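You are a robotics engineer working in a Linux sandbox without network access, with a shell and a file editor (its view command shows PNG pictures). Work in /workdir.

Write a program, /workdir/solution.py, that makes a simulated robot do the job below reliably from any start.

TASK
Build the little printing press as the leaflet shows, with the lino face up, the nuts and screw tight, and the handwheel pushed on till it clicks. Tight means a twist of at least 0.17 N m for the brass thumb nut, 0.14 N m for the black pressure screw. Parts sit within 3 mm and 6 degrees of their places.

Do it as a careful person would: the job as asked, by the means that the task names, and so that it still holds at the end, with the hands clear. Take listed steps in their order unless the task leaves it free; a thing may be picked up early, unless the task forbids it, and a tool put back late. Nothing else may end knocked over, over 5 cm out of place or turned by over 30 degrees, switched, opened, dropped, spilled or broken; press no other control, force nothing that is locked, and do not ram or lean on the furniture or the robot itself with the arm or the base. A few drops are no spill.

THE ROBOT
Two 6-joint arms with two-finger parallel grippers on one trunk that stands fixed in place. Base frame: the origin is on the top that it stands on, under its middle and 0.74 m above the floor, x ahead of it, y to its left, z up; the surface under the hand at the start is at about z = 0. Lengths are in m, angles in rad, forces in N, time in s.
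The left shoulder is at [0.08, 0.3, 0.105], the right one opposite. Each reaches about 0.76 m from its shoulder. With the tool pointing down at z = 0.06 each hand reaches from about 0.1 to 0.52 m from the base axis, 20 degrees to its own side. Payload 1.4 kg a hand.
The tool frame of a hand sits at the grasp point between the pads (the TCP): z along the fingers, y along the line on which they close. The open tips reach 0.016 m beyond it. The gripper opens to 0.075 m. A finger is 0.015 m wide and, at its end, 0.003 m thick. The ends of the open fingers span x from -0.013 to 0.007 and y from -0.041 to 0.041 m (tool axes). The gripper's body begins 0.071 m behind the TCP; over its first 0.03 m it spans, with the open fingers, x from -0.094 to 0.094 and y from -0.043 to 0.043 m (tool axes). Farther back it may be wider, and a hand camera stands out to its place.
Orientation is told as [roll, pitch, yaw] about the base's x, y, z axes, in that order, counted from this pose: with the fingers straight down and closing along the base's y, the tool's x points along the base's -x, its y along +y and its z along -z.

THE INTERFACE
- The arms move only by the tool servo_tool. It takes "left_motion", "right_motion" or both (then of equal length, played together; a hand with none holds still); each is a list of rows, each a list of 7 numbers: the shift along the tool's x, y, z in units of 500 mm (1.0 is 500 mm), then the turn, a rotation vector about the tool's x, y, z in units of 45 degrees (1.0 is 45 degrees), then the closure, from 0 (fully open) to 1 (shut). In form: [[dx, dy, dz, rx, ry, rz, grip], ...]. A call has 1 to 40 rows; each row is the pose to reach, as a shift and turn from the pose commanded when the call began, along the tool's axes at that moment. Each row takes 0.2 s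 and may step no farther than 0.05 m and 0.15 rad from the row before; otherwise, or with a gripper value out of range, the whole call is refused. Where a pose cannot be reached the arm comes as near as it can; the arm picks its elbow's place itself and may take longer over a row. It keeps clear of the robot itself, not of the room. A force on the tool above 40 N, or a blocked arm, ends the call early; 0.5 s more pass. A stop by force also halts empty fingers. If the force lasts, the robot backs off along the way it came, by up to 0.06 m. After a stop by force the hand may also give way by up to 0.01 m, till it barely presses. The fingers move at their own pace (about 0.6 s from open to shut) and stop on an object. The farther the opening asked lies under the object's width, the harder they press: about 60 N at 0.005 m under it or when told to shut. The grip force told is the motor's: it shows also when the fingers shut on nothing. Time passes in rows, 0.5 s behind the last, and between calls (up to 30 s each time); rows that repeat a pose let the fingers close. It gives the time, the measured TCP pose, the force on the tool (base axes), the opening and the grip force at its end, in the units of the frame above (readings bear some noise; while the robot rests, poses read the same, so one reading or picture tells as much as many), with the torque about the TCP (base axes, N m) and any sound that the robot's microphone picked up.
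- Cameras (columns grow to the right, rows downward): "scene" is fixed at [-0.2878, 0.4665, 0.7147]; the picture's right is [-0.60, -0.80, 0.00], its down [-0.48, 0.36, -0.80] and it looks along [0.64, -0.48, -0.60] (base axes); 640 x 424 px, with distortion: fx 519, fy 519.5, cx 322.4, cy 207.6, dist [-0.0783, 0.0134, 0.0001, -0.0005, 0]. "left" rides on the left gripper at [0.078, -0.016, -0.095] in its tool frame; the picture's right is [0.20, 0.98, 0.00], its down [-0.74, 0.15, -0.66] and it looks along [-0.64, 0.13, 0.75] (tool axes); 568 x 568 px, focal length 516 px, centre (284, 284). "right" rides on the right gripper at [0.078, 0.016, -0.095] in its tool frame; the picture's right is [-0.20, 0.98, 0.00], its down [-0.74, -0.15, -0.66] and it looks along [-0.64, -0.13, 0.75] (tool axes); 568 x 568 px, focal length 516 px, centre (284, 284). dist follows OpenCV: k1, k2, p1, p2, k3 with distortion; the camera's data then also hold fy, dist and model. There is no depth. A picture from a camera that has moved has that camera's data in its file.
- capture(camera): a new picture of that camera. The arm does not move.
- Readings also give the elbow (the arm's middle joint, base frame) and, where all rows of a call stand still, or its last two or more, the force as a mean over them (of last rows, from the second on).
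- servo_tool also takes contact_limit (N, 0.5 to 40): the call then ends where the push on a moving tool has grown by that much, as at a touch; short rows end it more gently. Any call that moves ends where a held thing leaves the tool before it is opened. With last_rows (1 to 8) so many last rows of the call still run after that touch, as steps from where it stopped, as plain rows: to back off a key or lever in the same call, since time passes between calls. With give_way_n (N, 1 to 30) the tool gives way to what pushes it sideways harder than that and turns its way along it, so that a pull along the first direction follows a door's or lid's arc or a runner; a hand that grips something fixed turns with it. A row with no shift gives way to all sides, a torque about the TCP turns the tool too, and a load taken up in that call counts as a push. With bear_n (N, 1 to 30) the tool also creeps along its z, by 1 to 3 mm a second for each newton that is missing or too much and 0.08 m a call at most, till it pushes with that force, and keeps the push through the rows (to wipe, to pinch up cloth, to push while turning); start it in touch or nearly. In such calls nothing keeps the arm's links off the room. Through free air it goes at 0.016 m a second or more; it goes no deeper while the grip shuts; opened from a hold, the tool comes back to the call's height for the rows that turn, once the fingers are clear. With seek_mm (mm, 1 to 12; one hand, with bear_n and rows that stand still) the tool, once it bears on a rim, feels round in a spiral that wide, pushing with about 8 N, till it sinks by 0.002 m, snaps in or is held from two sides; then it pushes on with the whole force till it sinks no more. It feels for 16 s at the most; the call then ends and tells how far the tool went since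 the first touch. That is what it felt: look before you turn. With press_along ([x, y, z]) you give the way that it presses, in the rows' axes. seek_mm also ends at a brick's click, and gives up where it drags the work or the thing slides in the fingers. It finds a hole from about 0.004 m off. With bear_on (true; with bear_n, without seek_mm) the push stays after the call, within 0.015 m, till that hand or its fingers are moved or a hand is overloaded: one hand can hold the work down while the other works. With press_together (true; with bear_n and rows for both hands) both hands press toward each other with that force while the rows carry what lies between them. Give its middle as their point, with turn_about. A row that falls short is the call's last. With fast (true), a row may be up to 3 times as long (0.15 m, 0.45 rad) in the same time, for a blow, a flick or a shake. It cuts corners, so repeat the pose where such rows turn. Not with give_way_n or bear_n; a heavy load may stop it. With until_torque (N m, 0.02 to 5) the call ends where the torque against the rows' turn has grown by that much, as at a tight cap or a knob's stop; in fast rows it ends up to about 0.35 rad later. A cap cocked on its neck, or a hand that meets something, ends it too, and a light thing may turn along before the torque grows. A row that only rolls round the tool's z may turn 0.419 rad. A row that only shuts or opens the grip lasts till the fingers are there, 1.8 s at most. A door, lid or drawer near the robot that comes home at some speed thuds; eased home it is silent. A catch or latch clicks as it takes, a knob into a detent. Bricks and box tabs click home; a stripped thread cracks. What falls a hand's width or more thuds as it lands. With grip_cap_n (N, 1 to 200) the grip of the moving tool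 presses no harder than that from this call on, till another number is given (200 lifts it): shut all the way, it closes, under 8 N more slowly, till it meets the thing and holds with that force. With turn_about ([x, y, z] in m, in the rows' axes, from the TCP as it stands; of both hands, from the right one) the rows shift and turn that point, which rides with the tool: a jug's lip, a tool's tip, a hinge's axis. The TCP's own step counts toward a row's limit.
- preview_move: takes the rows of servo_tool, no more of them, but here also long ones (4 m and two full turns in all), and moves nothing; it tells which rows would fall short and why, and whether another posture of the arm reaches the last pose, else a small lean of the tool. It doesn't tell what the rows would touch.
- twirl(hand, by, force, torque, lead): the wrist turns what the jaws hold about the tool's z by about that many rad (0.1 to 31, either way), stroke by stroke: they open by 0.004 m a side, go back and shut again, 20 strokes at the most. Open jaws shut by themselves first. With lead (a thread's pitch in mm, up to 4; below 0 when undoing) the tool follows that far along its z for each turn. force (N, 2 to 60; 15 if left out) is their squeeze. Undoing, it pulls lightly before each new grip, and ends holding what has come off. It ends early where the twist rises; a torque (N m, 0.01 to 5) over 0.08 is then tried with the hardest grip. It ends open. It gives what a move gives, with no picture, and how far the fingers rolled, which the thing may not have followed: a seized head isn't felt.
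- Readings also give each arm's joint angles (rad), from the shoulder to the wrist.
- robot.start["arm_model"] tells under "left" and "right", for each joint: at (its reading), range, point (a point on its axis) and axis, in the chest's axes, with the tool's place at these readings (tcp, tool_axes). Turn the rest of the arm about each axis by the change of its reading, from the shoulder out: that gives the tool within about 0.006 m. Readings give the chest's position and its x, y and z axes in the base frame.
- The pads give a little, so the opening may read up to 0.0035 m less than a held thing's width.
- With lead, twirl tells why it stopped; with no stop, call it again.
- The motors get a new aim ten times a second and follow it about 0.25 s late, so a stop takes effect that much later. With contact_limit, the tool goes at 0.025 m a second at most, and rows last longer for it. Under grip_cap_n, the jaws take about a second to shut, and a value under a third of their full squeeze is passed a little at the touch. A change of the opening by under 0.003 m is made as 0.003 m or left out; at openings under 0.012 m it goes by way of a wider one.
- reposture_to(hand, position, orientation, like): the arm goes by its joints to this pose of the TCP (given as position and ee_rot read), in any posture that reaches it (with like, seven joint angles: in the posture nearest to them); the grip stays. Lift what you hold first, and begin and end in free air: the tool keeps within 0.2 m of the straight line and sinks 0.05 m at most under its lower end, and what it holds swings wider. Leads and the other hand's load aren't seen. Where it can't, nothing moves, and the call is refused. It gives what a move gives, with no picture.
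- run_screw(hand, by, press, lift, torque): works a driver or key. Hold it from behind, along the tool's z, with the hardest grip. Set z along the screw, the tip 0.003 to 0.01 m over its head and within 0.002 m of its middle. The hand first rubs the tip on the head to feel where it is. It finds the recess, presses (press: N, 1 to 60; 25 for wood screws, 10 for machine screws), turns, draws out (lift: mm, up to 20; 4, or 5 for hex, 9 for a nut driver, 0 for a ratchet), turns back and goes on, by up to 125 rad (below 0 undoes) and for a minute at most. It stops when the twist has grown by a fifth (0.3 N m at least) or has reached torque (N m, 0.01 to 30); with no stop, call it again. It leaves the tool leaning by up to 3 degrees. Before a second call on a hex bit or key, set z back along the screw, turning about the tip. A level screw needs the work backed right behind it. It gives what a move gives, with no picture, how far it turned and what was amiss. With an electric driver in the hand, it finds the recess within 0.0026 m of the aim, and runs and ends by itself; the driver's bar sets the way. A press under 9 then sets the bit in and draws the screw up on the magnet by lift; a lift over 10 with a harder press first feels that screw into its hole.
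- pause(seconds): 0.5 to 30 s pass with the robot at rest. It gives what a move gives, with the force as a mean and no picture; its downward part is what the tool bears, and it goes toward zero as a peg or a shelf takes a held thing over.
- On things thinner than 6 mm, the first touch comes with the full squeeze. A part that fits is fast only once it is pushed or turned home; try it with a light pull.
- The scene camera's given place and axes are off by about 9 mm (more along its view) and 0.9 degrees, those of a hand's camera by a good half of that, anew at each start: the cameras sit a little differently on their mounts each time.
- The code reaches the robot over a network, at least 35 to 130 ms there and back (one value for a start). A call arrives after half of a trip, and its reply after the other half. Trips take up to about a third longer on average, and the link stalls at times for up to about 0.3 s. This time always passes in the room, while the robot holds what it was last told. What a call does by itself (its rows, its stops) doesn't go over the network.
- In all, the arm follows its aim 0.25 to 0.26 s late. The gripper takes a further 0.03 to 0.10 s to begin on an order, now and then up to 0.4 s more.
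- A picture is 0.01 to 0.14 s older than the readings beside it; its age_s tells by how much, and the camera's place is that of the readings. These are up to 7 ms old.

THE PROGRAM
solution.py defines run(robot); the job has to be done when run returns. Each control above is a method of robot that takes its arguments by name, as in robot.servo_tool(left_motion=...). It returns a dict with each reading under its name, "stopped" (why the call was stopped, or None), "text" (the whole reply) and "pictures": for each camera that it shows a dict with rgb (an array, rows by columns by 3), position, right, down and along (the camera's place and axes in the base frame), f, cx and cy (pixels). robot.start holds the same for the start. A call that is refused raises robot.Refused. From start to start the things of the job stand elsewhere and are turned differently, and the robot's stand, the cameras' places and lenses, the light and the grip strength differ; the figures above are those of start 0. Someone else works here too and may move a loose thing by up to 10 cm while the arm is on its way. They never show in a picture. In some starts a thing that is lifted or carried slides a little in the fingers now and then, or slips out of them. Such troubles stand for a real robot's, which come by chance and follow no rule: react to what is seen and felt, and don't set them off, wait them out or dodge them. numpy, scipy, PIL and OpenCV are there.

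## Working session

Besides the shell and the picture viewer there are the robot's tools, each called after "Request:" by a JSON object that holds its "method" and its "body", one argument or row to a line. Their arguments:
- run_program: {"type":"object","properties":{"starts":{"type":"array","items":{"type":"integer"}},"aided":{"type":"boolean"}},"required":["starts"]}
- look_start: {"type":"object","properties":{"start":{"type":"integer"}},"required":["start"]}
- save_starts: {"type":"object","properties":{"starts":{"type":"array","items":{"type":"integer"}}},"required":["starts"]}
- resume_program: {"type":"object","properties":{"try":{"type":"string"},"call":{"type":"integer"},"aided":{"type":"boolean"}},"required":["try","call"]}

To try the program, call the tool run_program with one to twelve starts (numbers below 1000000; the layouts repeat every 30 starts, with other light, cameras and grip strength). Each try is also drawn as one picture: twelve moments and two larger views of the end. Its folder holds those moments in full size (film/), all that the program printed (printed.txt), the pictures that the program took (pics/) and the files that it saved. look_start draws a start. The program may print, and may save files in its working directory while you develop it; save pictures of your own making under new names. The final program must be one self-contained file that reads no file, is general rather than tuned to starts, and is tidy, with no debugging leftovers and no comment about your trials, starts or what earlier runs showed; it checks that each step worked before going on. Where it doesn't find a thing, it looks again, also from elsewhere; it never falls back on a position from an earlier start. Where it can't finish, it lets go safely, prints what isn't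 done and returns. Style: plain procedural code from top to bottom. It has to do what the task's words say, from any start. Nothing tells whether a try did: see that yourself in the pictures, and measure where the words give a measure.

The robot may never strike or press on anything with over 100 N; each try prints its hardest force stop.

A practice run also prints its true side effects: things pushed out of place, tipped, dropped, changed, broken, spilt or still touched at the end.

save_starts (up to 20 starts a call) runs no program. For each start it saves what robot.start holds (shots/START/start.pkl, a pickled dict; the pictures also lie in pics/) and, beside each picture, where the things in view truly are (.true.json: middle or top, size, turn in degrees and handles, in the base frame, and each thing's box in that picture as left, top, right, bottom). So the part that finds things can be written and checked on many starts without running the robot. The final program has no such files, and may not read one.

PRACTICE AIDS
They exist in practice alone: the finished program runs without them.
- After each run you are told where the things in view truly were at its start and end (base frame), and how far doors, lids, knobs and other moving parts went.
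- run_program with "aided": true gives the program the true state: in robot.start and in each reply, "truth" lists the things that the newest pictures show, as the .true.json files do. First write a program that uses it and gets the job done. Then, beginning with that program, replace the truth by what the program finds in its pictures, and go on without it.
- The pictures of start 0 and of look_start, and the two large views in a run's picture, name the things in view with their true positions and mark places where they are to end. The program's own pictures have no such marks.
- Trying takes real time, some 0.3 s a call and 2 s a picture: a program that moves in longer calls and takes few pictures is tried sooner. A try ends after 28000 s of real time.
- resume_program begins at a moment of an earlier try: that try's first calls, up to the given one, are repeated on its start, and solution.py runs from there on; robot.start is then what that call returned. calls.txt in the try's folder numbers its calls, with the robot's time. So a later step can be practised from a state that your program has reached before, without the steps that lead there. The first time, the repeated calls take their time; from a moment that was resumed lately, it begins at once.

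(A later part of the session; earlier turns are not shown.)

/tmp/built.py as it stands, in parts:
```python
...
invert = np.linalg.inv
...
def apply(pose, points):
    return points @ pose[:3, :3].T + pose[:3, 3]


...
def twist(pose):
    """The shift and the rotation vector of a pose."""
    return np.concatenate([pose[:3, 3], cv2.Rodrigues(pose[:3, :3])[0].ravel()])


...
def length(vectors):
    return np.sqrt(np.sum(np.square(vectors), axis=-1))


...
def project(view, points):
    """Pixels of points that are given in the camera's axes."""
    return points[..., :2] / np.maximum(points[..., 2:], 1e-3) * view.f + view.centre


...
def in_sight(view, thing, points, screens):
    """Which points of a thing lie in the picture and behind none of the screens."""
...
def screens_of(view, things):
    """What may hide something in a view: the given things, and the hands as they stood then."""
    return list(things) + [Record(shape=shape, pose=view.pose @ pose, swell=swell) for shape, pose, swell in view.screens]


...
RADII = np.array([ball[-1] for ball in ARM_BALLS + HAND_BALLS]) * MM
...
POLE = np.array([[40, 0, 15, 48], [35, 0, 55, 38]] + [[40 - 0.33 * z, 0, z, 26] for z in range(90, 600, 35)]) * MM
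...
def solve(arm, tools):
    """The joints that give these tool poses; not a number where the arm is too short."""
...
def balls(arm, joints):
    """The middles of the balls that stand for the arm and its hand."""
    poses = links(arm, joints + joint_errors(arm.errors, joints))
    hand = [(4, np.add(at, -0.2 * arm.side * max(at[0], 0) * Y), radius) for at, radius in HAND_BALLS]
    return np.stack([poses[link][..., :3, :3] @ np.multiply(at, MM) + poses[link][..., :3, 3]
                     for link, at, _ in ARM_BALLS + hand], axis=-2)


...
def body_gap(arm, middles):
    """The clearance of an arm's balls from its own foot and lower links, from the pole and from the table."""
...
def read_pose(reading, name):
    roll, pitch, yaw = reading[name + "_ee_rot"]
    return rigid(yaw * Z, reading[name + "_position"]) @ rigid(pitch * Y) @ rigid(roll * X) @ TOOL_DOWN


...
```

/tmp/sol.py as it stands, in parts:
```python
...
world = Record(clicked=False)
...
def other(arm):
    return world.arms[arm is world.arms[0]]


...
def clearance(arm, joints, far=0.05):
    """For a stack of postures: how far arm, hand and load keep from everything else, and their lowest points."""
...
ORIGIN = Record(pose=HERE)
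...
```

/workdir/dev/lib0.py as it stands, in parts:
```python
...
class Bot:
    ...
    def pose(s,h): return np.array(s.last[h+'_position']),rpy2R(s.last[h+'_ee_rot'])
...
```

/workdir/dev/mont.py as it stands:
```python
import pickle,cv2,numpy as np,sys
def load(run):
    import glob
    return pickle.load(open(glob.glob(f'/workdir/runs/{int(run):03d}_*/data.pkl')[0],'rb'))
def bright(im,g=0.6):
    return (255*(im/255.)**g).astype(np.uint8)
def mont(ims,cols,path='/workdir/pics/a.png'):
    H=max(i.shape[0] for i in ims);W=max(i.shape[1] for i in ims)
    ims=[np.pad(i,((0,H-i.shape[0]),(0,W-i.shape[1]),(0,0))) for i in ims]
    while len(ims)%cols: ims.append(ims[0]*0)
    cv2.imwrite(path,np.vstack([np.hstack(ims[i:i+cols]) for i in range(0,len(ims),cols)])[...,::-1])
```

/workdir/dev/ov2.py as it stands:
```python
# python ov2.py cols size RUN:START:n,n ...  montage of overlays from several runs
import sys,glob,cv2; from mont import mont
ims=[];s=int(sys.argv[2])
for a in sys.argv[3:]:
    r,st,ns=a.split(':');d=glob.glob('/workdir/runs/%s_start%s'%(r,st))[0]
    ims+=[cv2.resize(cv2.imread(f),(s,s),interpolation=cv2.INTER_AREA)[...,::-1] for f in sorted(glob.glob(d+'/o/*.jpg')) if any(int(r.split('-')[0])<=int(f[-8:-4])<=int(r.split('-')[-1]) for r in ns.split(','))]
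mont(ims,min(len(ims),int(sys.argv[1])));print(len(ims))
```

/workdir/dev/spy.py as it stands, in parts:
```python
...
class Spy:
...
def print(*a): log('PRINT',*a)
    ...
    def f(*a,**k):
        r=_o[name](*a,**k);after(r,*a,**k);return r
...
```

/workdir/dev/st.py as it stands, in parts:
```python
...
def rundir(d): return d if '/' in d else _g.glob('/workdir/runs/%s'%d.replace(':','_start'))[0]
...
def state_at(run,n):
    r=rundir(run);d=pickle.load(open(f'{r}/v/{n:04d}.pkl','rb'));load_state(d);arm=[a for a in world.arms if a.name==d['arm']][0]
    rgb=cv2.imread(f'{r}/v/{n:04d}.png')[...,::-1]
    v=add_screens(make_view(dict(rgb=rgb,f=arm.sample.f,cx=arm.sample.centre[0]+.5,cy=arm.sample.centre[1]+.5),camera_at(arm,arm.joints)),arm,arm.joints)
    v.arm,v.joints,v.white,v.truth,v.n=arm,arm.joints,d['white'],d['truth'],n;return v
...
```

```bash
cd /workdir/dev; W=190 ./lg 029:5 432 625 "examine|plan|PRINT|measure|press|advance|held" | head -90
```

```text
435 examine bridge 1.49 0.97/1.00/0.95 [41.2 -171.4 7.2 0.1 -17.7 -0.6]
435 plan bridge right cost 2.2 w 52 [-0 -4.1 21.4 -114.9 -114.9 -22.9] 0
441 press [0.3 -0.6 -0.2] F [2.3 -1.2 0.1]
444 held 0.96 [0.1 -4.1 21.1 -115 -114.8 -22.7]
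450 measure False 0.95/0.82:0.72 0.30/0.85:0.51 [-7.6 -3.4 157.4 0.5 -2.3 -0] grasp [0.1 -4.1 21]
455 measure False 0.96/0.82:0.69 0.50/0.83:0.80 [1.2 -1 156.5 -0 0 -0] grasp [0 -4.1 21]
460 measure False 0.96/0.82:0.63 0.35/0.84:0.83 [1.1 0.2 157 -0.3 -0.2 -0] grasp [0 -4.1 21]
465 measure True 0.69/0.81:0.52 0.76/0.75:0.72 [-0.8 3.2 155.3 0.2 0 0] grasp [0 -6.5 21.2]
468 measure False 0.97/0.82:0.67 0.32/0.70:0.76 [-0.8 -2.1 150.9 0.3 0.1 -0.1] grasp [0 -4.1 21]
473 measure False 0.97/0.83:0.71 0.32/0.84:0.77 [-0.3 -0.5 150.3 -0.2 0 0.2] grasp [0 -4.1 21]
478 measure False 0.97/0.82:0.63 0.44/0.76:0.79 [-0.4 0.3 148.6 -0 -0 -0] grasp [0 -4.1 21]
483 measure False 0.96/0.82:0.54 0.41/0.85:0.81 [0.8 -0.3 147.2 0.2 -0.5 -0.2] grasp [0.1 -4.1 21]
484 press [-0.5 1.2 9.5] F [0.9 -0.7 3.3]
487 measure False 0.97/0.82:0.66 0.30/0.82:0.81 [0.2 0.5 151.6 -0.1 0.6 0.1] grasp [0 -4.1 21]
492 measure False 0.96/0.83:0.68 0.40/0.77:0.76 [-0.8 0.9 148.1 0 0.2 0.2] grasp [0 -4.1 21.1]
497 measure False 0.97/0.83:0.65 0.21/0.83:0.80 [-0.5 -1.5 147.8 0.1 0.1 -0.2] grasp [0 -4.1 21]
502 measure False 0.96/0.83:0.58 0.33/0.75:0.83 [0.2 -0.2 151 -0.2 -0.5 -0.1] grasp [0.1 -4.1 21]
503 press [0.2 2 11.4] F [-2.2 -1.1 1]
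506 measure False 0.96/0.83:0.65 0.37/0.76:0.84 [0.8 0.6 148.4 0.3 0.1 -0] grasp [0 -4 21]
511 measure False 0.97/0.83:0.74 0.25/0.83:0.77 [-0.4 -0.2 148.1 0.1 0.4 0.1] grasp [0 -4 21]
516 measure False 0.97/0.83:0.65 0.33/0.78:0.83 [-0.2 0.1 148.6 0.1 -0.3 0] grasp [0 -4 21]
521 measure False 0.97/0.83:0.65 0.26/0.84:0.24 [0.5 0.1 148.9 -0.2 -0.2 0.1] grasp [0.1 -4 21]
522 press [-0.1 1.6 10.8] F [-0.1 -0.6 1.4]
525 measure False 0.96/0.83:0.61 0.36/0.84:0.41 [0.2 0.2 148.7 -0 -0.1 -0] grasp [0.1 -4 21]
530 measure False 0.97/0.83:0.68 0.45/0.79:0.81 [-0 -0.2 150.7 0.3 0.2 -0.2] grasp [0 -4 21]
535 measure False 0.97/0.83:0.61 0.45/0.85:0.81 [-1.8 -0.6 147.6 0.4 -0.4 0.1] grasp [0.1 -4 21]
540 measure False 0.96/0.83:0.65 0.36/0.77:0.81 [0.8 0.6 150.3 -0.4 0.6 -0] grasp [0 -4 21]
541 press [1 2.2 10.9] F [0.7 0.4 2.1]
544 measure False 0.96/0.83:0.68 0.39/0.80:0.82 [-1.2 0.5 148 -0.2 0.3 0.1] grasp [0 -4.1 21.1]
549 measure False 0.96/0.83:0.53 0.47/0.90:0.86 [-1.5 0.5 144.2 -0 -0.5 -0.3] grasp [0.1 -4 21]
554 measure False 0.95/0.83:0.42 0.36/0.80:0.80 [-0.6 1.1 148.9 0.1 -0.1 0] grasp [0.1 -4 21]
559 measure False 0.95/0.83:0.43 0.60/0.78:0.70 [-0 1.9 145.9 -0.2 -0.9 -0.7] grasp [0.3 -3.9 21]
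562 measure False 0.96/0.83:0.50 0.44/0.75:0.69 [-1 0.5 148.8 -0.1 0.8 -0.1] grasp [0.1 -4 21]
563 press [0.2 1.3 3.2] F [0.9 0.9 0.7]
566 measure False 0.95/0.83:0.52 0.43/0.73:0.69 [0.4 0.9 149 -0.2 0.1 -0.1] grasp [0.1 -4 21]
571 measure False 0.96/0.83:0.55 0.39/0.78:0.84 [0.6 0.8 148.5 -0.1 0.1 0.3] grasp [0.1 -4.1 21]
576 measure False 0.95/0.83:0.44 0.41/0.81:0.83 [0.3 1 149.1 -0.1 -0.2 0.3] grasp [0.1 -4.1 21]
581 measure False 0.95/0.83:0.50 0.45/0.80:0.83 [0.2 -0 148.6 0.5 0.1 -0.3] grasp [0.3 -3.9 21]
582 press [0.5 1.8 5.9] F [-3.5 0 -0.3]
583 PRINT the bridge does not go in
595 advance short 78.9 F [0.6 1.6 -0.4]
600 examine bridge 1.19 0.73/0.78/0.83 [-97.6 81.9 37.2 150.8 61.7 34.4]
605 PRINT the right arm finds no free way
610 PRINT the right arm finds no free way
615 PRINT the right arm finds no free way
620 PRINT the right arm finds no free way
620 PRINT the right arm finds no place to look from
623 examine bridge 0.00 0.24/1.00/0.37 [-97.6 81.9 37.2 150.8 61.7 34.4]
```

```bash
cd /workdir/dev; python ov2.py 6 260 029:5:444-484,600
```

```text
18
```

View /workdir/pics/a.png

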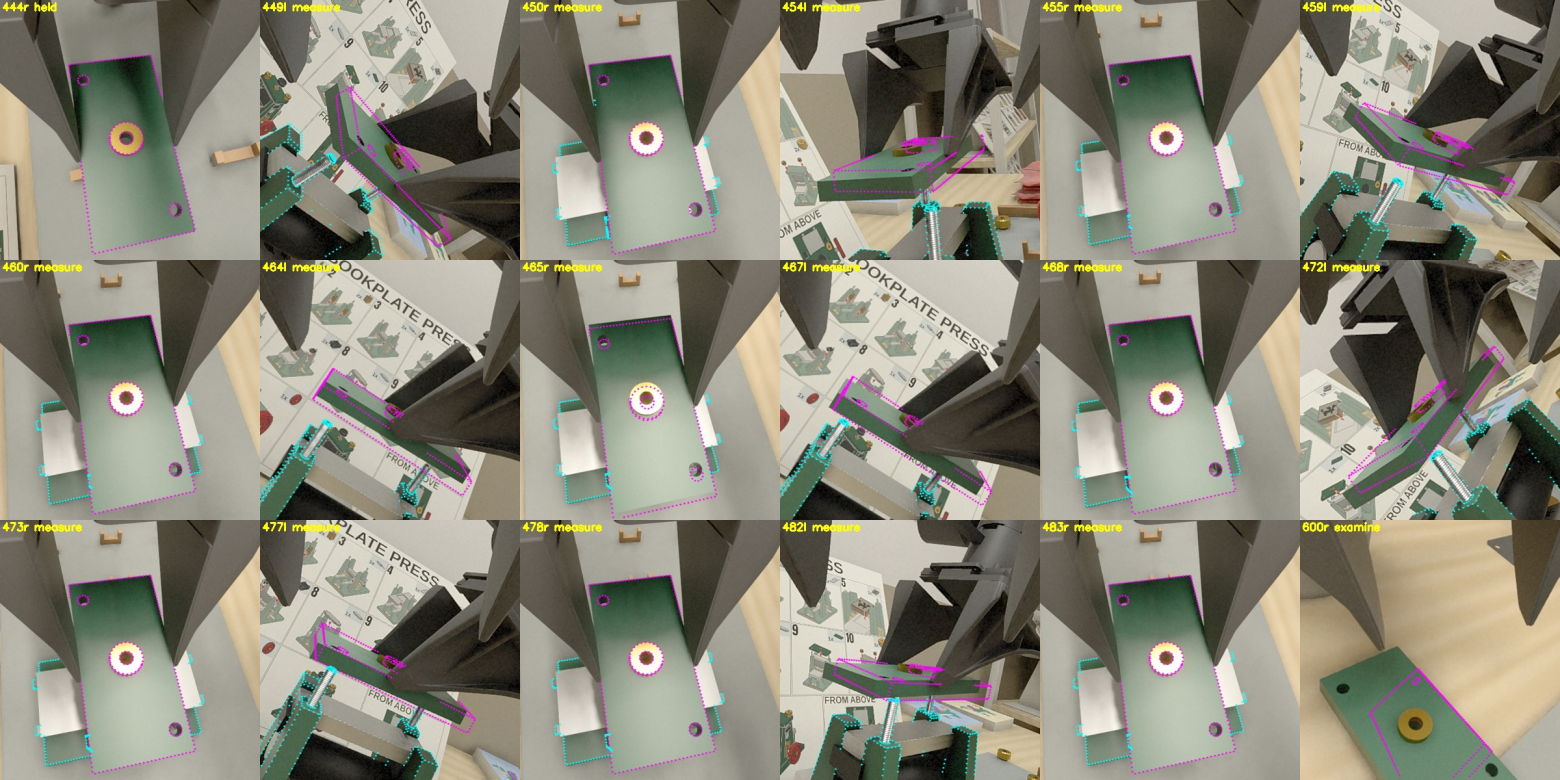

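```bash
cd /workdir/dev; cat ds.py; cat cl.py; python cl.py 029:5 583 612 | cut -c1-230
```

```text
# dataset helpers
from st import *
import re
TN={'bearing':'bronze fork bearing','block':'black pressure block','steel roller':'steel roller','rubber roller':'black rubber roller','bed':'press bed','lino':'lino block','yoke':'steel yoke','bridge':'green bridge plate','nut':'brass thumb nut','screw':'black pressure screw','handwheel':'red handwheel','frame':'press frame'}
def lines(runs,pat):
    for d in sorted(sum([glob.glob('/workdir/runs/%s'%(r.replace(':','_start') if ':' in r else r+'_start*')) for r in runs],[])):
        k=-1
        for l in open(d+'/log.txt',errors='ignore'):
            m=re.match(r'\d+ checkpoint s(\d+)',l)
            if m: k=int(m[1])
            if re.match(r'\d+ '+pat,l): yield d.split('/')[-1].replace('_start',':'),int(l.split()[0]),k+1,l
def logged_pose(l):
    v=np.array(list(map(float,re.search(r'\[([^]]*)\]',l)[1].split())));return world.frame.pose@untwist(np.r_[v[:3]*MM,np.radians(v[3:])])
def true_of(v,name,near=None):
    ts=[t for t in v.truth or [] if t['name']==TN[name]]
    return min(ts,key=lambda t:0 if near is None else length(np.array(t['centre'])-near)) if ts else None
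def pair(run,n):
    fs=[int(f[-8:-4]) for f in sorted(glob.glob(rundir(run)+'/v/*.pkl'))];m=fs[fs.index(n)-1];s0=state_at(run,m);own=state_at(run,n);w=other(own.arm)
    side=add_screens(make_view(dict(rgb=s0.rgb,f=s0.f,cx=s0.centre[0]+.5,cy=s0.centre[1]+.5),camera_at(w,w.joints)),w,w.joints);side.arm,side.joints,side.white,side.n,side.truth=w,w.joints,s0.white,m,s0.truth
    for p in world.parts:
        if p.state=='fitted': p.step=min((s for s in STEPS if s.name==p.kind.name),key=lambda s:length((world.frame.pose@s.seat-p.pose)[:3,3]))
    return own,side
def overlay(view,things,tag='',s=320):
    im=(255*(view.rgb/255.)**0.6).astype(np.uint8);U=[edge_pixels(view,invert(view.pose)@t.pose,seen_edges(view,t,scenery()))[1] for t in things]
    u=project(view,apply(invert(view.pose)@things[0].pose,things[0].shape.cloud));c=(u.min(0)+u.max(0))/2;r=min(284,(u.max(0)-u.min(0)).max()*0.7+40);c=(c.clip(r,568-r)-r).astype(int);r=int(2*r)
    im=cv2.resize(im[c[1]:c[1]+r,c[0]:c[0]+r],(s,s),interpolation=cv2.INTER_CUBIC if r<s else cv2.INTER_AREA)
    for k,uv in enumerate(U):
        for u in uv: cv2.circle(im,tuple((((u-c+0.5)*s/r-0.5)*16).astype(int)),12,[(255,0,255),(0,255,255),(255,255,0)][k%3],-1,cv2.LINE_AA,4)
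    im=np.ascontiguousarray(im[::-1,::-1]);cv2.putText(im,'%d%s %s'%(view.n,view.arm.name[0],tag),(3,16),0,0.55,(255,255,0),2);return im
# python cl.py RUN:START lo hi   raw calls
import sys,pickle,glob,numpy as np
np.set_printoptions(precision=1,suppress=True,linewidth=200)
L=pickle.load(open(glob.glob('/workdir/runs/%s/calls.pkl'%sys.argv[1].replace(':','_start'))[0],'rb'));off=int(sys.argv[5]) if len(sys.argv)>5 else 0
for i in range(int(sys.argv[2]),int(sys.argv[3])+1):
    name,kw,r=L[i-1-off]
    if name=='capture': continue
    h='left' if 'left_motion' in kw else 'right';rows=kw.get(h+'_motion',[])
    print(i,h[0],len(rows),'t%.0f'%r['time'],np.array(r[h+'_position'])*1000,'w %.1f g %.0f'%(r[h+'_gripper_width']*1000,r[h+'_grasp_force']),'F',np.array(r[h+'_wrist_force']),r['stopped'] or '',*([r['text'][:int(sys.argv[4])]] if len(sys.argv)>4 and int(sys.argv[4]) else []))
583 r 3 t1300 [ 418.8 -131.3  215.4] w 51.5 g 54 F [-7.7 -0.2 -7.4] 
584 l 19 t1305 [238.8 409.9 199.9] w 74.6 g 0 F [ 1.  -1.7 -2.9] 
585 r 24 t1310 [305.9 -69.6 165.8] w 51.5 g 54 F [ 0.6 -1.5 -2.2] 
586 r 16 t1314 [281.   10.3 168. ] w 51.5 g 53 F [ 1.5  1.5 -0.7] 
587 r 4 t1316 [256.    3.  140.9] w 51.5 g 54 F [3.6 6.3 1.1] 
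588 r 4 t1317 [238.8  -2.3 120.6] w 51.5 g 54 F [2.6 6.8 0.3] 
589 r 4 t1318 [223.1  -5.8 103. ] w 51.5 g 54 F [2.4 6.5 0.4] 
590 r 4 t1320 [208.6  -9.   88. ] w 51.5 g 54 F [ 1.1  3.6 -0.5] 
591 r 4 t1321 [194.   -9.8  74.7] w 51.5 g 54 F [ 1.2  3.2 -1.4] 
592 r 4 t1323 [181.9  -9.8  61.8] w 51.5 g 54 F [ 1.   5.9 -0.6] 
593 r 4 t1324 [169.7 -10.1  50.7] w 51.5 g 54 F [ 1.5  2.1 -0.1] 
594 r 4 t1326 [157.8 -10.1  42. ] w 51.5 g 54 F [0.9 0.2 0.7] 
595 r 4 t1326 [156.5 -10.   41.8] w 51.5 g 54 F [ 0.6  1.6 -0.4] 
596 r 1 t1327 [156.5 -10.   41.8] w 51.5 g 54 F [ 1.2 -0.1  1.1] 
597 r 3 t1329 [158.  -10.3  42.5] w 59.4 g 0 F [ 2.2 -1.8  1.5] 
598 r 5 t1330 [157.7   2.9  78.5] w 59.4 g 0 F [ 0.6  0.4 -2.3] 
599 r 7 t1332 [155.2   0.6 104.4] w 59.4 g 0 F [-0.8 -1.6 -3.3] 
601 r 24 t1338 [101.8  21.   82.1] w 59.4 g 0 F [ 0.9 -4.3 -0.8] 
602 r 5 t1339 [101.8  21.1  82.2] w 59.4 g 0 F [ 1.3 -4.3 -1.1] 
603 r 8 t1340 [101.8  21.1  82.2] w 59.4 g 0 F [ 1.4 -3.8 -1.5] 
604 r 5 t1341 [101.7  21.2  82.2] w 59.4 g 0 F [ 1.2 -4.3 -1.9] 
605 r 8 t1342 [101.7  21.2  82.3] w 59.4 g 0 F [ 0.5 -3.8 -2.6] 
606 r 2 t1342 [101.7  21.3  82.3] w 59.4 g 0 F [ 1.6 -3.4 -1.7] 
607 r 6 t1343 [101.7  21.3  82.4] w 59.4 g 0 F [ 1.6 -3.9 -1. ] 
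608 r 2 t1344 [101.6  21.4  82.4] w 59.4 g 0 F [ 1.4 -3.5 -2. ] 
609 r 5 t1345 [101.6  21.4  82.4] w 59.4 g 0 F [ 0.3 -3.9 -1.4] 
610 r 2 t1346 [101.6  21.5  82.5] w 59.4 g 0 F [ 0.2 -4.2 -1.7] 
611 r 4 t1347 [101.5  21.6  82.5] w 59.4 g 0 F [ 1.1 -3.4 -0.6] 
612 r 6 t1347 [101.5  21.6  82.6] w 59.4 g 0 F [ 1.5 -3.7 -0.5] 
```

```bash
cd /workdir/dev; python cl.py 029:6 606 622 | cut -c1-230; cat > q1.py <<'E'
from ds import *
run=sys.argv[1]
for n in sys.argv[2:]:
    d=pickle.load(open(rundir(run)+'/v/%04d.pkl'%int(n),'rb'))
    for a in d['arms']:
        print(n,a['name'],len(a['sightings']),(a['errors'][:12]*1000).round(),(a['errors'][12:]*1000).round(),'off',(twist(a['offset'])*1000).round())
E
ls ../runs/029_start5/v | grep pkl | awk -F. '$1>430 && $1<625' | tr '\n' ' '; python q1.py 029:5 435 455 465 483 521 581 600
```

```text
606 l 3 t1936 [176.2 220.6  29. ] w 43.4 g 55 F [0.3 0.2 0.1] 
607 l 5 t1938 [177.9 220.7  74.4] w 43.4 g 56 F [ 0.   0.1 -3. ] 
609 l 24 t1944 [299.4 132.9 151.6] w 43.4 g 56 F [-2.8  2.3 -1.4] 
610 l 17 t1948 [291.6 -75.7 170.4] w 43.4 g 55 F [-1.2  3.  -1.3] 
611 l 16 t1952 [290.7 -76.9 164.2] w 43.4 g 56 F [-0.8  2.3 -0.7] 
612 r 3 t1953 [ 243.8 -412.1  202.3] w 74.5 g 0 F [ 1.9 -0.2 -0.4] 
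613 l 1 t1954 [290.8 -76.7 170.5] w 43.4 g 56 F [-1.   6.2 -3.6] 
614 l 8 t1956 [ 199.2 -155.2  112.4] w 43.4 g 56 F [ 0.9  7.  -1.7] 
615 l 3 t1957 [ 199.2 -156.1  113.4] w 43.4 g 56 F [ 1.8 10.9 -2.9] 
616 l 8 t1958 [ 198.7 -157.3  113.8] w 43.4 g 56 F [ 1.9  6.6 -1.8] 
617 l 3 t1959 [ 198.7 -157.4  113.9] w 43.4 g 56 F [ 0.5  7.3 -2.3] 
618 l 7 t1960 [ 178.5 -155.9  119.8] w 43.4 g 56 F [ 0.9  9.  -2.1] 
619 l 3 t1961 [ 178.5 -156.1  119.9] w 43.4 g 56 F [ 1.2  6.8 -2.8] 
620 l 2 t1962 [ 178.6 -156.1  119.9] w 43.4 g 56 F [ 1.2  7.4 -1.6] 
621 l 3 t1963 [ 178.6 -156.1  119.9] w 43.4 g 56 F [ 1.   7.3 -0.9] 
622 l 2 t1964 [ 178.6 -156.1  119.9] w 43.4 g 56 F [ 0.5  6.5 -0.7] 
0432.pkl 0435.pkl 0438.pkl 0440.pkl 0444.pkl 0449.pkl 0450.pkl 0454.pkl 0455.pkl 0459.pkl 0460.pkl 0464.pkl 0465.pkl 0467.pkl 0468.pkl 0472.pkl 0473.pkl 0477.pkl 0478.pkl 0482.pkl 0483.pkl 0486.pkl 0487.pkl 0491.pkl 0492.pkl 0496.pkl 0497.pkl 0501.pkl 0502.pkl 0505.pkl 0506.pkl 0510.pkl 0511.pkl 0515.pkl 0516.pkl 0520.pkl 0521.pkl 0524.pkl 0525.pkl 0529.pkl 0530.pkl 0534.pkl 0535.pkl 0539.pkl 0540.pkl 0543.pkl 0544.pkl 0548.pkl 0549.pkl 0553.pkl 0554.pkl 0558.pkl 0559.pkl 0561.pkl 0562.pkl 0565.pkl 0566.pkl 0570.pkl 0571.pkl 0575.pkl 0576.pkl 0580.pkl 0581.pkl 0600.pkl 0623.pkl 435 left 24 [-35. -10.  -7. -30. -16.  -2.   0.  29. -16.  45.  27.   0.] [-2. -4.  0. -1. -5. -2.] off [0. 0. 0. 0. 0. 0.]
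435 right 25 [-33.  -0. -25.  52.  -4. -40.   0.  20.  66.  -4.  92.  -0.] [-1. -4.  1.  9.  2.  1.] off [0. 0. 0. 0. 0. 0.]
455 left 24 [-36. -14.   1. -36. -17.  -3.  -0.  27. -17.  32.  20.   0.] [-2. -4.  0. -1. -5. -2.] off [0. 0. 0. 0. 0. 0.]
455 right 26 [-33.  -1. -24.  53.  -2. -41.   0.  22.  68.  -3.  87.  -0.] [-0. -4.  1.  9.  2.  0.] off [  0.   2. -12.  19. -46.  -0.]
465 left 26 [-36. -14.   1. -36. -17.  -3.  -0.  27. -17.  32.  19.   0.] [-2. -4.  0. -1. -5. -2.] off [0. 0. 0. 0. 0. 0.]
465 right 26 [ -47.  106. -220.  154.  -11.  -41.    0.    4.  286.  -81.  495.   -0.] [-3. -5.  6. 13. -0.  1.] off [   2.    0.  -31.   32. -108.   16.]
483 left 29 [-36. -14.   2. -36. -17.  -3.  -0.  26. -20.  34.  18.  -0.] [-2. -4.  0. -1. -5. -2.] off [0. 0. 0. 0. 0. 0.]
483 right 26 [ -89.  183. -344.  234.  -29.  -25.    0.   14.  365.  -50.  828.   -0.] [-6. -4.  8. 14. -2.  1.] off [  -3.  -10.  -56.   32. -174.   76.]
521 left 33 [-36. -14.   0. -36. -17.  -3.   0.  26. -16.  31.  16.   0.] [-3. -4.  1. -1. -5. -2.] off [0. 0. 0. 0. 0. 0.]
521 right 26 [-191.  244. -411.  314.  -61.    6.   -0.   33.  303.   33. 1124.    0.] [-7.  1.  7. 11. -7. -0.] off [ -12.  -30. -100.   12. -261.  203.]
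581 left 40 [-36. -13.  -1. -36. -17.  -3.  -0.  26. -12.  27.  17.  -0.] [-3. -4.  1. -1. -6. -2.] off [0. 0. 0. 0. 0. 0.]
581 right 26 [-551.  408. -697.  639. -154.   39.   -0.    2.  119.   -5. 2035.    0.] [-12.  18.  -2.   4. -33.  -4.] off [   0. -105. -267. -127. -448.  590.]
600 left 41 [-36. -13.  -1. -36. -17.  -3.   0.  26. -11.  27.  17.   0.] [-3. -4.  1. -1. -6. -2.] off [0. 0. 0. 0. 0. 0.]
600 right 26 [-630.  432. -734.  701. -174.   46.    0.  -20.   45.  -46. 2167.   -0.] [-14.  22.  -7.   2. -38.  -5.] off [0. 0. 0. 0. 0. 0.]
```

```bash
cd /workdir/dev; cat > q2.py <<'E'
import sys,pickle,glob,numpy as np,collections,re
np.set_printoptions(precision=2,suppress=True,linewidth=200)
for d in sorted(glob.glob('/workdir/runs/%s_start*'%sys.argv[1])):
    try: L=pickle.load(open(d+'/calls.pkl','rb'))
    except: continue
    last=-9
    for i,(name,kw,r) in enumerate(L):
        t=r.get('text','')
        if 'would meet' in t or 'out of reach' in t:
            h='left' if 'left_motion' in kw else 'right'
            if i-last>6: print(d.split('/')[-1],i+1,h,np.array(r[h+'_joint angles'])[[0,1,3,4,5,6]],np.array(r[h+'_position']),[l[:170] for l in t.split('\n') if 'would meet' in l or 'out of reach' in l])
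            last=i
E
python q2.py 029; python q2.py 027
```

```text
029_start12 323 right [ 1.38  0.49  1.66  0.19  1.42 -0.12] [0.14 0.22 0.06] ["right hand out of reach, approached as far as the arm can: row 4 (row 4: the arm would meet the robot's body; short by 0.007 m and 0.052 rad)"]
029_start12 336 right [ 1.38  0.5   1.67  0.18  1.42 -0.12] [0.14 0.22 0.05] ["right hand out of reach, approached as far as the arm can: row 4 (row 4: the arm would meet the robot's body; short by 0.008 m and 0.052 rad)"]
029_start12 347 right [ 1.39  0.45  1.64  0.24  1.44 -0.13] [0.14 0.21 0.07] ["right hand out of reach, approached as far as the arm can: row 8 (row 8: the arm would meet the robot's body; short by 0.006 m and 0.017 rad)"]
029_start12 363 right [ 1.38  0.51  1.69  0.14  1.42 -0.13] [0.14 0.22 0.04] ["right hand out of reach, approached as far as the arm can: row 2 (row 2: the arm would meet the robot's body; short by 0.003 m and 0.035 rad)"]
029_start12 370 left [ 0.78 -0.12  2.23  1.49  1.65  0.43] [0.12 0.23 0.09] ["left hand out of reach, approached as far as the arm can: row 4 (row 4: the arm would meet the robot's body; short by 0.005 m and 0.052 rad)"]
029_start14 66 left [ 1.83 -0.56  2.45  0.57  2.04 -1.62] [0.1  0.02 0.15] ["left hand out of reach, approached as far as the arm can: row 21 (row 21: the arm would meet the robot's body; short by 0.004 m and 0.017 rad)"]
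029_start14 178 left [ 1.55  0.77  1.07  1.23  2.15 -1.51] [ 0.2  -0.16  0.1 ] ['left hand out of reach, approached as far as the arm can: row 11 (row 11: the arm would meet the other arm; short by 0.013 m and 0.052 rad)']
029_start4 117 right [1.54 0.72 1.05 1.19 2.38 1.29] [0.17 0.17 0.09] ['right hand out of reach, approached as far as the arm can: row 1 (row 1: the arm would meet the other arm; short by 0.033 m and 0.052 rad)']
029_start5 595 right [ 1.63 -0.03  2.39  0.48  2.03 -1.48] [ 0.16 -0.01  0.04] ["right hand out of reach, approached as far as the arm can: row 2 (row 2: the arm would meet the robot's body; short by 0.007 m and 0.017 rad)"]
029_start5 634 right [ 1.55  0.02  2.    1.03  1.5  -1.16] [ 0.09 -0.02  0.07] ["right hand out of reach, approached as far as the arm can: row 7 (row 7: the arm would meet the robot's body; short by 0.01 m and 0.052 rad)"]
029_start5 680 right [ 1.35 -0.2   2.41  0.5   1.55  0.92] [ 0.08 -0.02  0.04] ["right hand out of reach, approached as far as the arm can: row 19 (row 19: the arm would meet the robot's body; short by 0.032 m and 0.087 rad)"]
029_start5 731 right [ 1.76 -0.36  2.69  0.57  1.97 -1.86] [ 0.12 -0.08  0.03] ["right hand out of reach, approached as far as the arm can: row 16 (row 16: the arm would meet the robot's body; short by 0.011 m and 0.087 rad)"]
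029_start5 786 right [ 1.24 -0.12  2.31  0.78  1.17  0.6 ] [ 0.05 -0.06  0.05] ["right hand out of reach, approached as far as the arm can: row 17 (row 17: the arm would meet the robot's body; short by 0.03 m and 0.052 rad)"]
029_start6 476 right [1.5  0.93 0.66 1.03 2.23 0.9 ] [0.18 0.26 0.11] ['right hand out of reach, approached as far as the arm can: row 7 (row 7: the arm would meet the other arm; short by 0.024 m and 0.035 rad)']
029_start6 488 right [1.5  0.98 0.59 1.08 2.28 0.99] [0.18 0.26 0.1 ] ['right hand out of reach, approached as far as the arm can: row 7 (row 7: the arm would meet the other arm; short by 0.006 m and 0.0 rad)']
029_start6 614 left [ 1.54  0.79  0.97  1.41  2.14 -1.68] [ 0.2  -0.16  0.11] ['left hand out of reach, approached as far as the arm can: row 7 (row 7: the arm would meet the other arm; short by 0.011 m and 0.035 rad)']
027_start16 662 right [ 1.99 -0.56  2.45  1.42  2.34 -1.33] [ 0.16 -0.16  0.15] ["right hand out of reach, approached as far as the arm can: row 22 (row 22: the arm would meet the robot's body; short by 0.008 m and 0.14 rad)"]
027_start17 120 right [ 1.35  0.63  1.37  0.62  1.13 -0.69] [0.13 0.21 0.05] ["right hand out of reach, approached as far as the arm can: row 6 (row 6: the arm would meet the robot's body; short by 0.003 m and 0.035 rad)"]
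027_start29 1091 left [ 1.43 -0.39  2.28  1.36  2.19  0.02] [0.17 0.21 0.12] ["left hand out of reach, approached as far as the arm can: row 5 (row 5: the arm would meet the robot's body; short by 0.007 m and 0.14 rad)"]
027_start8 304 left [1.4  0.83 1.02 1.13 2.3  1.32] [ 0.22 -0.17  0.05] ["left hand out of reach, approached as far as the arm can: row 3 (row 3: the arm would meet the robot's body; short by 0.005 m and 0.035 rad)"]
```

```bash
cd /workdir/dev; cat st.py; cat > q3.py <<'E'
from ds import *
np.set_printoptions(precision=2,suppress=True,linewidth=200)
for a in sys.argv[1:]:
    run,c=a.rsplit(':',1);c=int(c)
    n=max(int(f[-8:-4]) for f in glob.glob(rundir(run)+'/v/*.pkl') if int(f[-8:-4])<=c)
    v=state_at(run,n);L=pickle.load(open(rundir(run)+'/calls.pkl','rb'));name,kw,r=L[c-1]
    arm=world.arms[0 if 'left_motion' in kw else 1]
    for x in world.arms: x.joints=solve(x,read_pose(r,x.name))
    print(a,arm.name,arm.joints,other(arm).joints,'other' if 'other arm' in r['text'] else 'body')
    for tag in ('true','read'):
        if tag=='read':
            for x in world.arms: x.errors=x.errors*0
        m=balls(arm,arm.joints);o=balls(other(arm),other(arm).joints)
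        G=length(m[:,None]-o[None])-RADII[:,None]-RADII;i,j=np.unravel_index(G.argmin(),G.shape)
        P=length(m[4:,None]-POLE[None,:,:3])-RADII[4:,None]-POLE[:,3];k,l=np.unravel_index(P.argmin(),P.shape)
        print('   ',tag,'arms %.0f (%d,%d)'%(G.min()*1000,i,j),'pole %.0f (%d,%d)'%(P.min()*1000,k+4,l),'body %.0f'%(body_gap(arm,m)*1000),'clear',clearance(arm,arm.joints[None])[0]*1000)
E
python q3.py 029:12:323 029:12:347 029:12:370 029:14:66 029:14:178 029:4:117 029:6:476 029:6:488 029:6:614 027:16:662 027:17:120 027:29:1091 027:8:304
```

```text
# offline: load the program with a saved state.  from st import *; v=state_at(dir,n)
import sys,os; sys.path.insert(0,'/workdir/dev')
from dv import *
import glob as _g
_src=''.join(open(f).read() for f in sorted(_g.glob('/workdir/src/*.py')))
open('/tmp/built.py','w').write(_src);exec(compile(_src,'/tmp/built.py','exec'),globals())
def rundir(d): return d if '/' in d else _g.glob('/workdir/runs/%s'%d.replace(':','_start'))[0]
def load_state(d):
    world.kinds,world.chance=getattr(world,'kinds',None) or make_kinds(),np.random.default_rng(0)
    if not hasattr(world,'_sh'): world._sh=frame_shape(),board_shape(),surroundings_shape()
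    world.fixtures=[make_thing(s,d['frame']) for s in world._sh];world.frame=world.fixtures[0]
    world.unseen,world.margin,world.failures,world.looker=d['unseen'],d['margin'],d['failures'],None;world.mistakes=[]
    world.parts=[Record(**p|dict(kind=world.kinds[p['kind']],shape=world.kinds[p['kind']].shape)) for p in d['parts']]
    world.arms=[Record(**a|dict(held=None if a['held'] is None else world.parts[a['held']])) for a in d['arms']]
    map_ground()
def state_at(run,n):
    r=rundir(run);d=pickle.load(open(f'{r}/v/{n:04d}.pkl','rb'));load_state(d);arm=[a for a in world.arms if a.name==d['arm']][0]
    rgb=cv2.imread(f'{r}/v/{n:04d}.png')[...,::-1]
    v=add_screens(make_view(dict(rgb=rgb,f=arm.sample.f,cx=arm.sample.centre[0]+.5,cy=arm.sample.centre[1]+.5),camera_at(arm,arm.joints)),arm,arm.joints)
    v.arm,v.joints,v.white,v.truth,v.n=arm,arm.joints,d['white'],d['truth'],n;return v
def mm(T): return np.r_[twist(T)[:3]*1000,np.degrees(twist(T)[3:])].round(1)
def rel(p): return mm(invert(world.frame.pose)@p)
029:12:323 right [ 1.39  0.49  1.66  0.19  1.43 -0.12] [ 0.56 -0.3   1.75  1.36  1.56  0.01] body
    true arms 24 (15,2) pole 57 (25,0) body 62 clear [15.54]
    read arms 19 (15,2) pole 55 (25,0) body 60 clear [10.85]
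029:12:347 right [ 1.39  0.45  1.64  0.24  1.44 -0.13] [ 0.55 -0.3   1.76  1.37  1.57  0.  ] body
    true arms 26 (15,2) pole 63 (25,1) body 68 clear [17.9]
    read arms 22 (15,2) pole 60 (25,1) body 65 clear [14.01]
029:12:370 left [-0.78 -0.12  2.23  1.49  1.5  -0.43] [-0.55 -0.3   1.78  1.36  1.56 -0.01] body
    true arms 363 (11,6) pole 144 (18,1) body 6 clear [17.68]
    read arms 364 (11,6) pole 148 (18,1) body 4 clear [15.8]
029:14:66 left [-1.83 -0.57  2.45  0.57  1.1   1.62] [-0.55 -0.29  1.74  1.39  1.57 -0.01] body
    true arms 251 (22,2) pole 0 (15,4) body 5 clear [17.08]
    read arms 238 (22,2) pole -6 (15,5) body -1 clear [10.62]
029:14:178 left [-1.56  0.77  1.07  1.24  0.99  1.51] [-0.56 -0.29  1.75  1.38  1.57 -0.01] other
    true arms -6 (12,3) pole 62 (7,8) body 67 clear [-14.36]
    read arms -12 (12,3) pole 61 (7,8) body 66 clear [-20.24]
029:4:117 right [1.54 0.72 1.06 1.19 2.39 1.29] [ 0.55 -0.29  1.75  1.38  1.57  0.  ] other
    true arms -13 (12,4) pole 70 (7,8) body 75 clear [-21.02]
    read arms -7 (12,4) pole 74 (7,8) body 79 clear [-14.77]
029:6:476 right [1.5  0.93 0.66 1.04 2.23 0.9 ] [ 0.54 -0.29  1.75  1.37  1.56 -0.01] other
    true arms -5 (12,4) pole 58 (6,6) body 63 clear [-13.21]
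    read arms -10 (12,4) pole 56 (6,6) body 61 clear [-18.12]
029:6:488 right [1.5  0.98 0.59 1.08 2.28 0.99] [ 0.55 -0.29  1.75  1.38  1.57  0.01] other
    true arms -5 (12,4) pole 53 (6,6) body 58 clear [-12.84]
    read arms -11 (12,4) pole 51 (6,6) body 56 clear [-19.48]
029:6:614 left [-1.54  0.79  0.97  1.41  1.    1.68] [-0.55 -0.29  1.75  1.36  1.56  0.  ] other
    true arms -12 (12,3) pole 57 (7,8) body 62 clear [-19.61]
    read arms -5 (12,3) pole 64 (7,8) body 69 clear [-13.25]
027:16:662 right [ 1.99 -0.57  2.45  1.42  2.34 -1.33] [ 0.55 -0.29  1.77  1.37  1.57 -0.01] body
    true arms 323 (12,6) pole 60 (12,6) body 12 clear [23.86]
    read arms 326 (12,6) pole 63 (12,6) body 9 clear [21.08]
027:17:120 right [ 1.35  0.63  1.37  0.62  1.13 -0.68] [ 0.55 -0.28  1.75  1.38  1.56 -0.01] body
    true arms 31 (16,1) pole 112 (25,0) body 117 clear [5.43]
    read arms 23 (15,2) pole 110 (25,0) body 115 clear [7.99]
027:29:1091 left [-1.43 -0.39  2.28  1.36  0.96 -0.02] [-0.55 -0.27  1.73  1.37  1.57  0.  ] body
    true arms 260 (12,6) pole 75 (12,6) body 2 clear [14.16]
    read arms 273 (12,6) pole 78 (12,5) body -6 clear [6.15]
027:8:304 left [-1.4   0.83  1.02  1.13  0.84 -1.32] [-0.55 -0.29  1.75  1.37  1.57  0.  ] body
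    true arms 25 (12,2) pole 83 (6,6) body 88 clear [16.62]
    read arms 35 (12,2) pole 88 (6,6) body 93 clear [15.84]
```

```bash
cd /workdir/dev; grep -a "^94 " ../runs/029_start6/log.txt; W=170 ./lg 029:6 128 527 "examine|plan|PRINT|refit|seat" | head -70; python q1.py 029:6 596 608
```

```text
94 checkpoint survey sim 305 real 482
94 rubber roller 1.39 [ -37.8 -201.    12.4]
94 bed 1.50 [ 15.6 302.3  19.5]
94 screw 1.39 [ 93.1 233.   15.7]
94 block 1.26 [139.1 302.3   0.2]
94 lino 1.47 [-162.6  285.8    4.4]
94 steel roller 1.33 [-124.8 -205.6   24.2]
94 handwheel 1.33 [ -63.4 -310.6   33.9]
94 nut 1.34 [  -4.1 -306.     9.9]
94 bearing 1.38 [-67.7 193.4  13.5]
94 block 1.35 [-61.3 114.9   7.8]
94 yoke 1.48 [ 24.3 165.6  11.5]
94 bridge 1.42 [  50.4 -211.3   16. ]
94 nut 1.35 [  65.7 -344.6    7.2]
128 seat bearing True 0.85/0.84/0.79 [0.2 40.7 21.9 -0 -0.3 0.1] 
175 PRINT no bearing was found
227 PRINT no bearing was found
250 examine bearing 0.00 0.40/1.00/0.33 [-81.1 18.5 27.4 71.3 -78.9 73.4]
253 examine bearing 0.00 0.36/1.00/0.40 [-81.1 18.5 27.4 71.3 -78.9 73.4]
277 PRINT no bearing was found
330 PRINT no bearing was found
383 PRINT no bearing was found
438 PRINT no bearing was found
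470 examine bearing 0.00 0.24/0.99/0.41 [-184 352.6 -8.4 -1.3 -0.6 25.3]
472 examine bearing 1.37 0.95/0.99/0.83 [-182.6 357.6 -1.3 5 -21.2 24.2]
472 plan bearing right cost 3.4 w 18 [-1.9 0 30.2 -0 150 -0] 0
480 PRINT the right arm finds no free way
484 examine bearing 1.34 0.92/1.00/0.84 [-183.3 357.5 -1.1 5 -20.9 24.1]
484 plan bearing right cost 5.4 w 18 [-5.4 0 36.3 0 150 0] 0
492 PRINT the right arm finds no free way
496 examine bearing 1.34 0.92/1.00/0.82 [-183.3 357.7 -0.8 5 -21 24.1]
496 plan bearing left cost 6.4 w 18 [12.7 0 26.1 0 -135 -0] 0
499 refit True 0.96/1.00/0.74 [-184.3 356.9 -1.5 5 -20.7 24.7]
501 refit True 0.97/1.00/0.83 [-184 356.9 -1.1 5 -20.8 24.5]
527 seat bearing True 0.95/0.78/0.69 [-0.1 -41.1 21.8 0 0.1 0.7] 
596 left 15 [-25.  -4. -17. -14.  15.  -1.   0.  30.  26.  27.   5.   0.] [ 7.  8.  0.  3.  1. -4.] off [-1.  2. -2.  2.  1.  1.]
596 right 13 [-15. -12. -13.  59.  59. -16.   0.  46.  47.  38.  23.   0.] [-5. -2.  4.  2. -3.  1.] off [ 2.  1. -1. -1. -1. -1.]
608 left 15 [-25.  -4. -17. -14.  15.  -1.   0.  30.  26.  27.   5.   0.] [ 7.  8.  0.  3.  1. -4.] off [0. 0. 0. 0. 0. 0.]
608 right 13 [-15. -12. -13.  59.  59. -16.   0.  46.  47.  38.  23.   0.] [-5. -2.  4.  2. -3.  1.] off [0. 0. 0. 0. 0. 0.]
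```

```bash
cd /workdir/dev; export OMP_NUM_THREADS=1 OPENBLAS_NUM_THREADS=1; cat > q4.py <<'E'
from ds import *
from mont import mont
run='029:6';P=np.array([0.144,0.274,0.02]);ims=[]
for f in sorted(glob.glob(rundir(run)+'/v/*.pkl')):
    n=int(f[-8:-4])
    if n<33 or n>470: continue
    v=state_at(run,n);u=project(v,apply(invert(v.pose),P))
    if (u>20).all() and (u<548).all() and apply(invert(v.pose),P)[2]>0.05:
        s=in_sight(v,ORIGIN,P[None],screens_of(v,[world.frame]))[0]
        c=u.clip(50,518).astype(int);im=cv2.resize(v.rgb[c[1]-50:c[1]+50,c[0]-50:c[0]+50].astype(np.uint8),(160,160))
        cv2.putText(im,'%d%s %d %.2f'%(n,v.arm.name[0],s,length(P-v.pose[:3,3])),(3,14),0,0.45,(255,255,0),1);ims.append(im)
print(len(ims));mont(ims[:40],10)
E
python q4.py
```

```text
31
```

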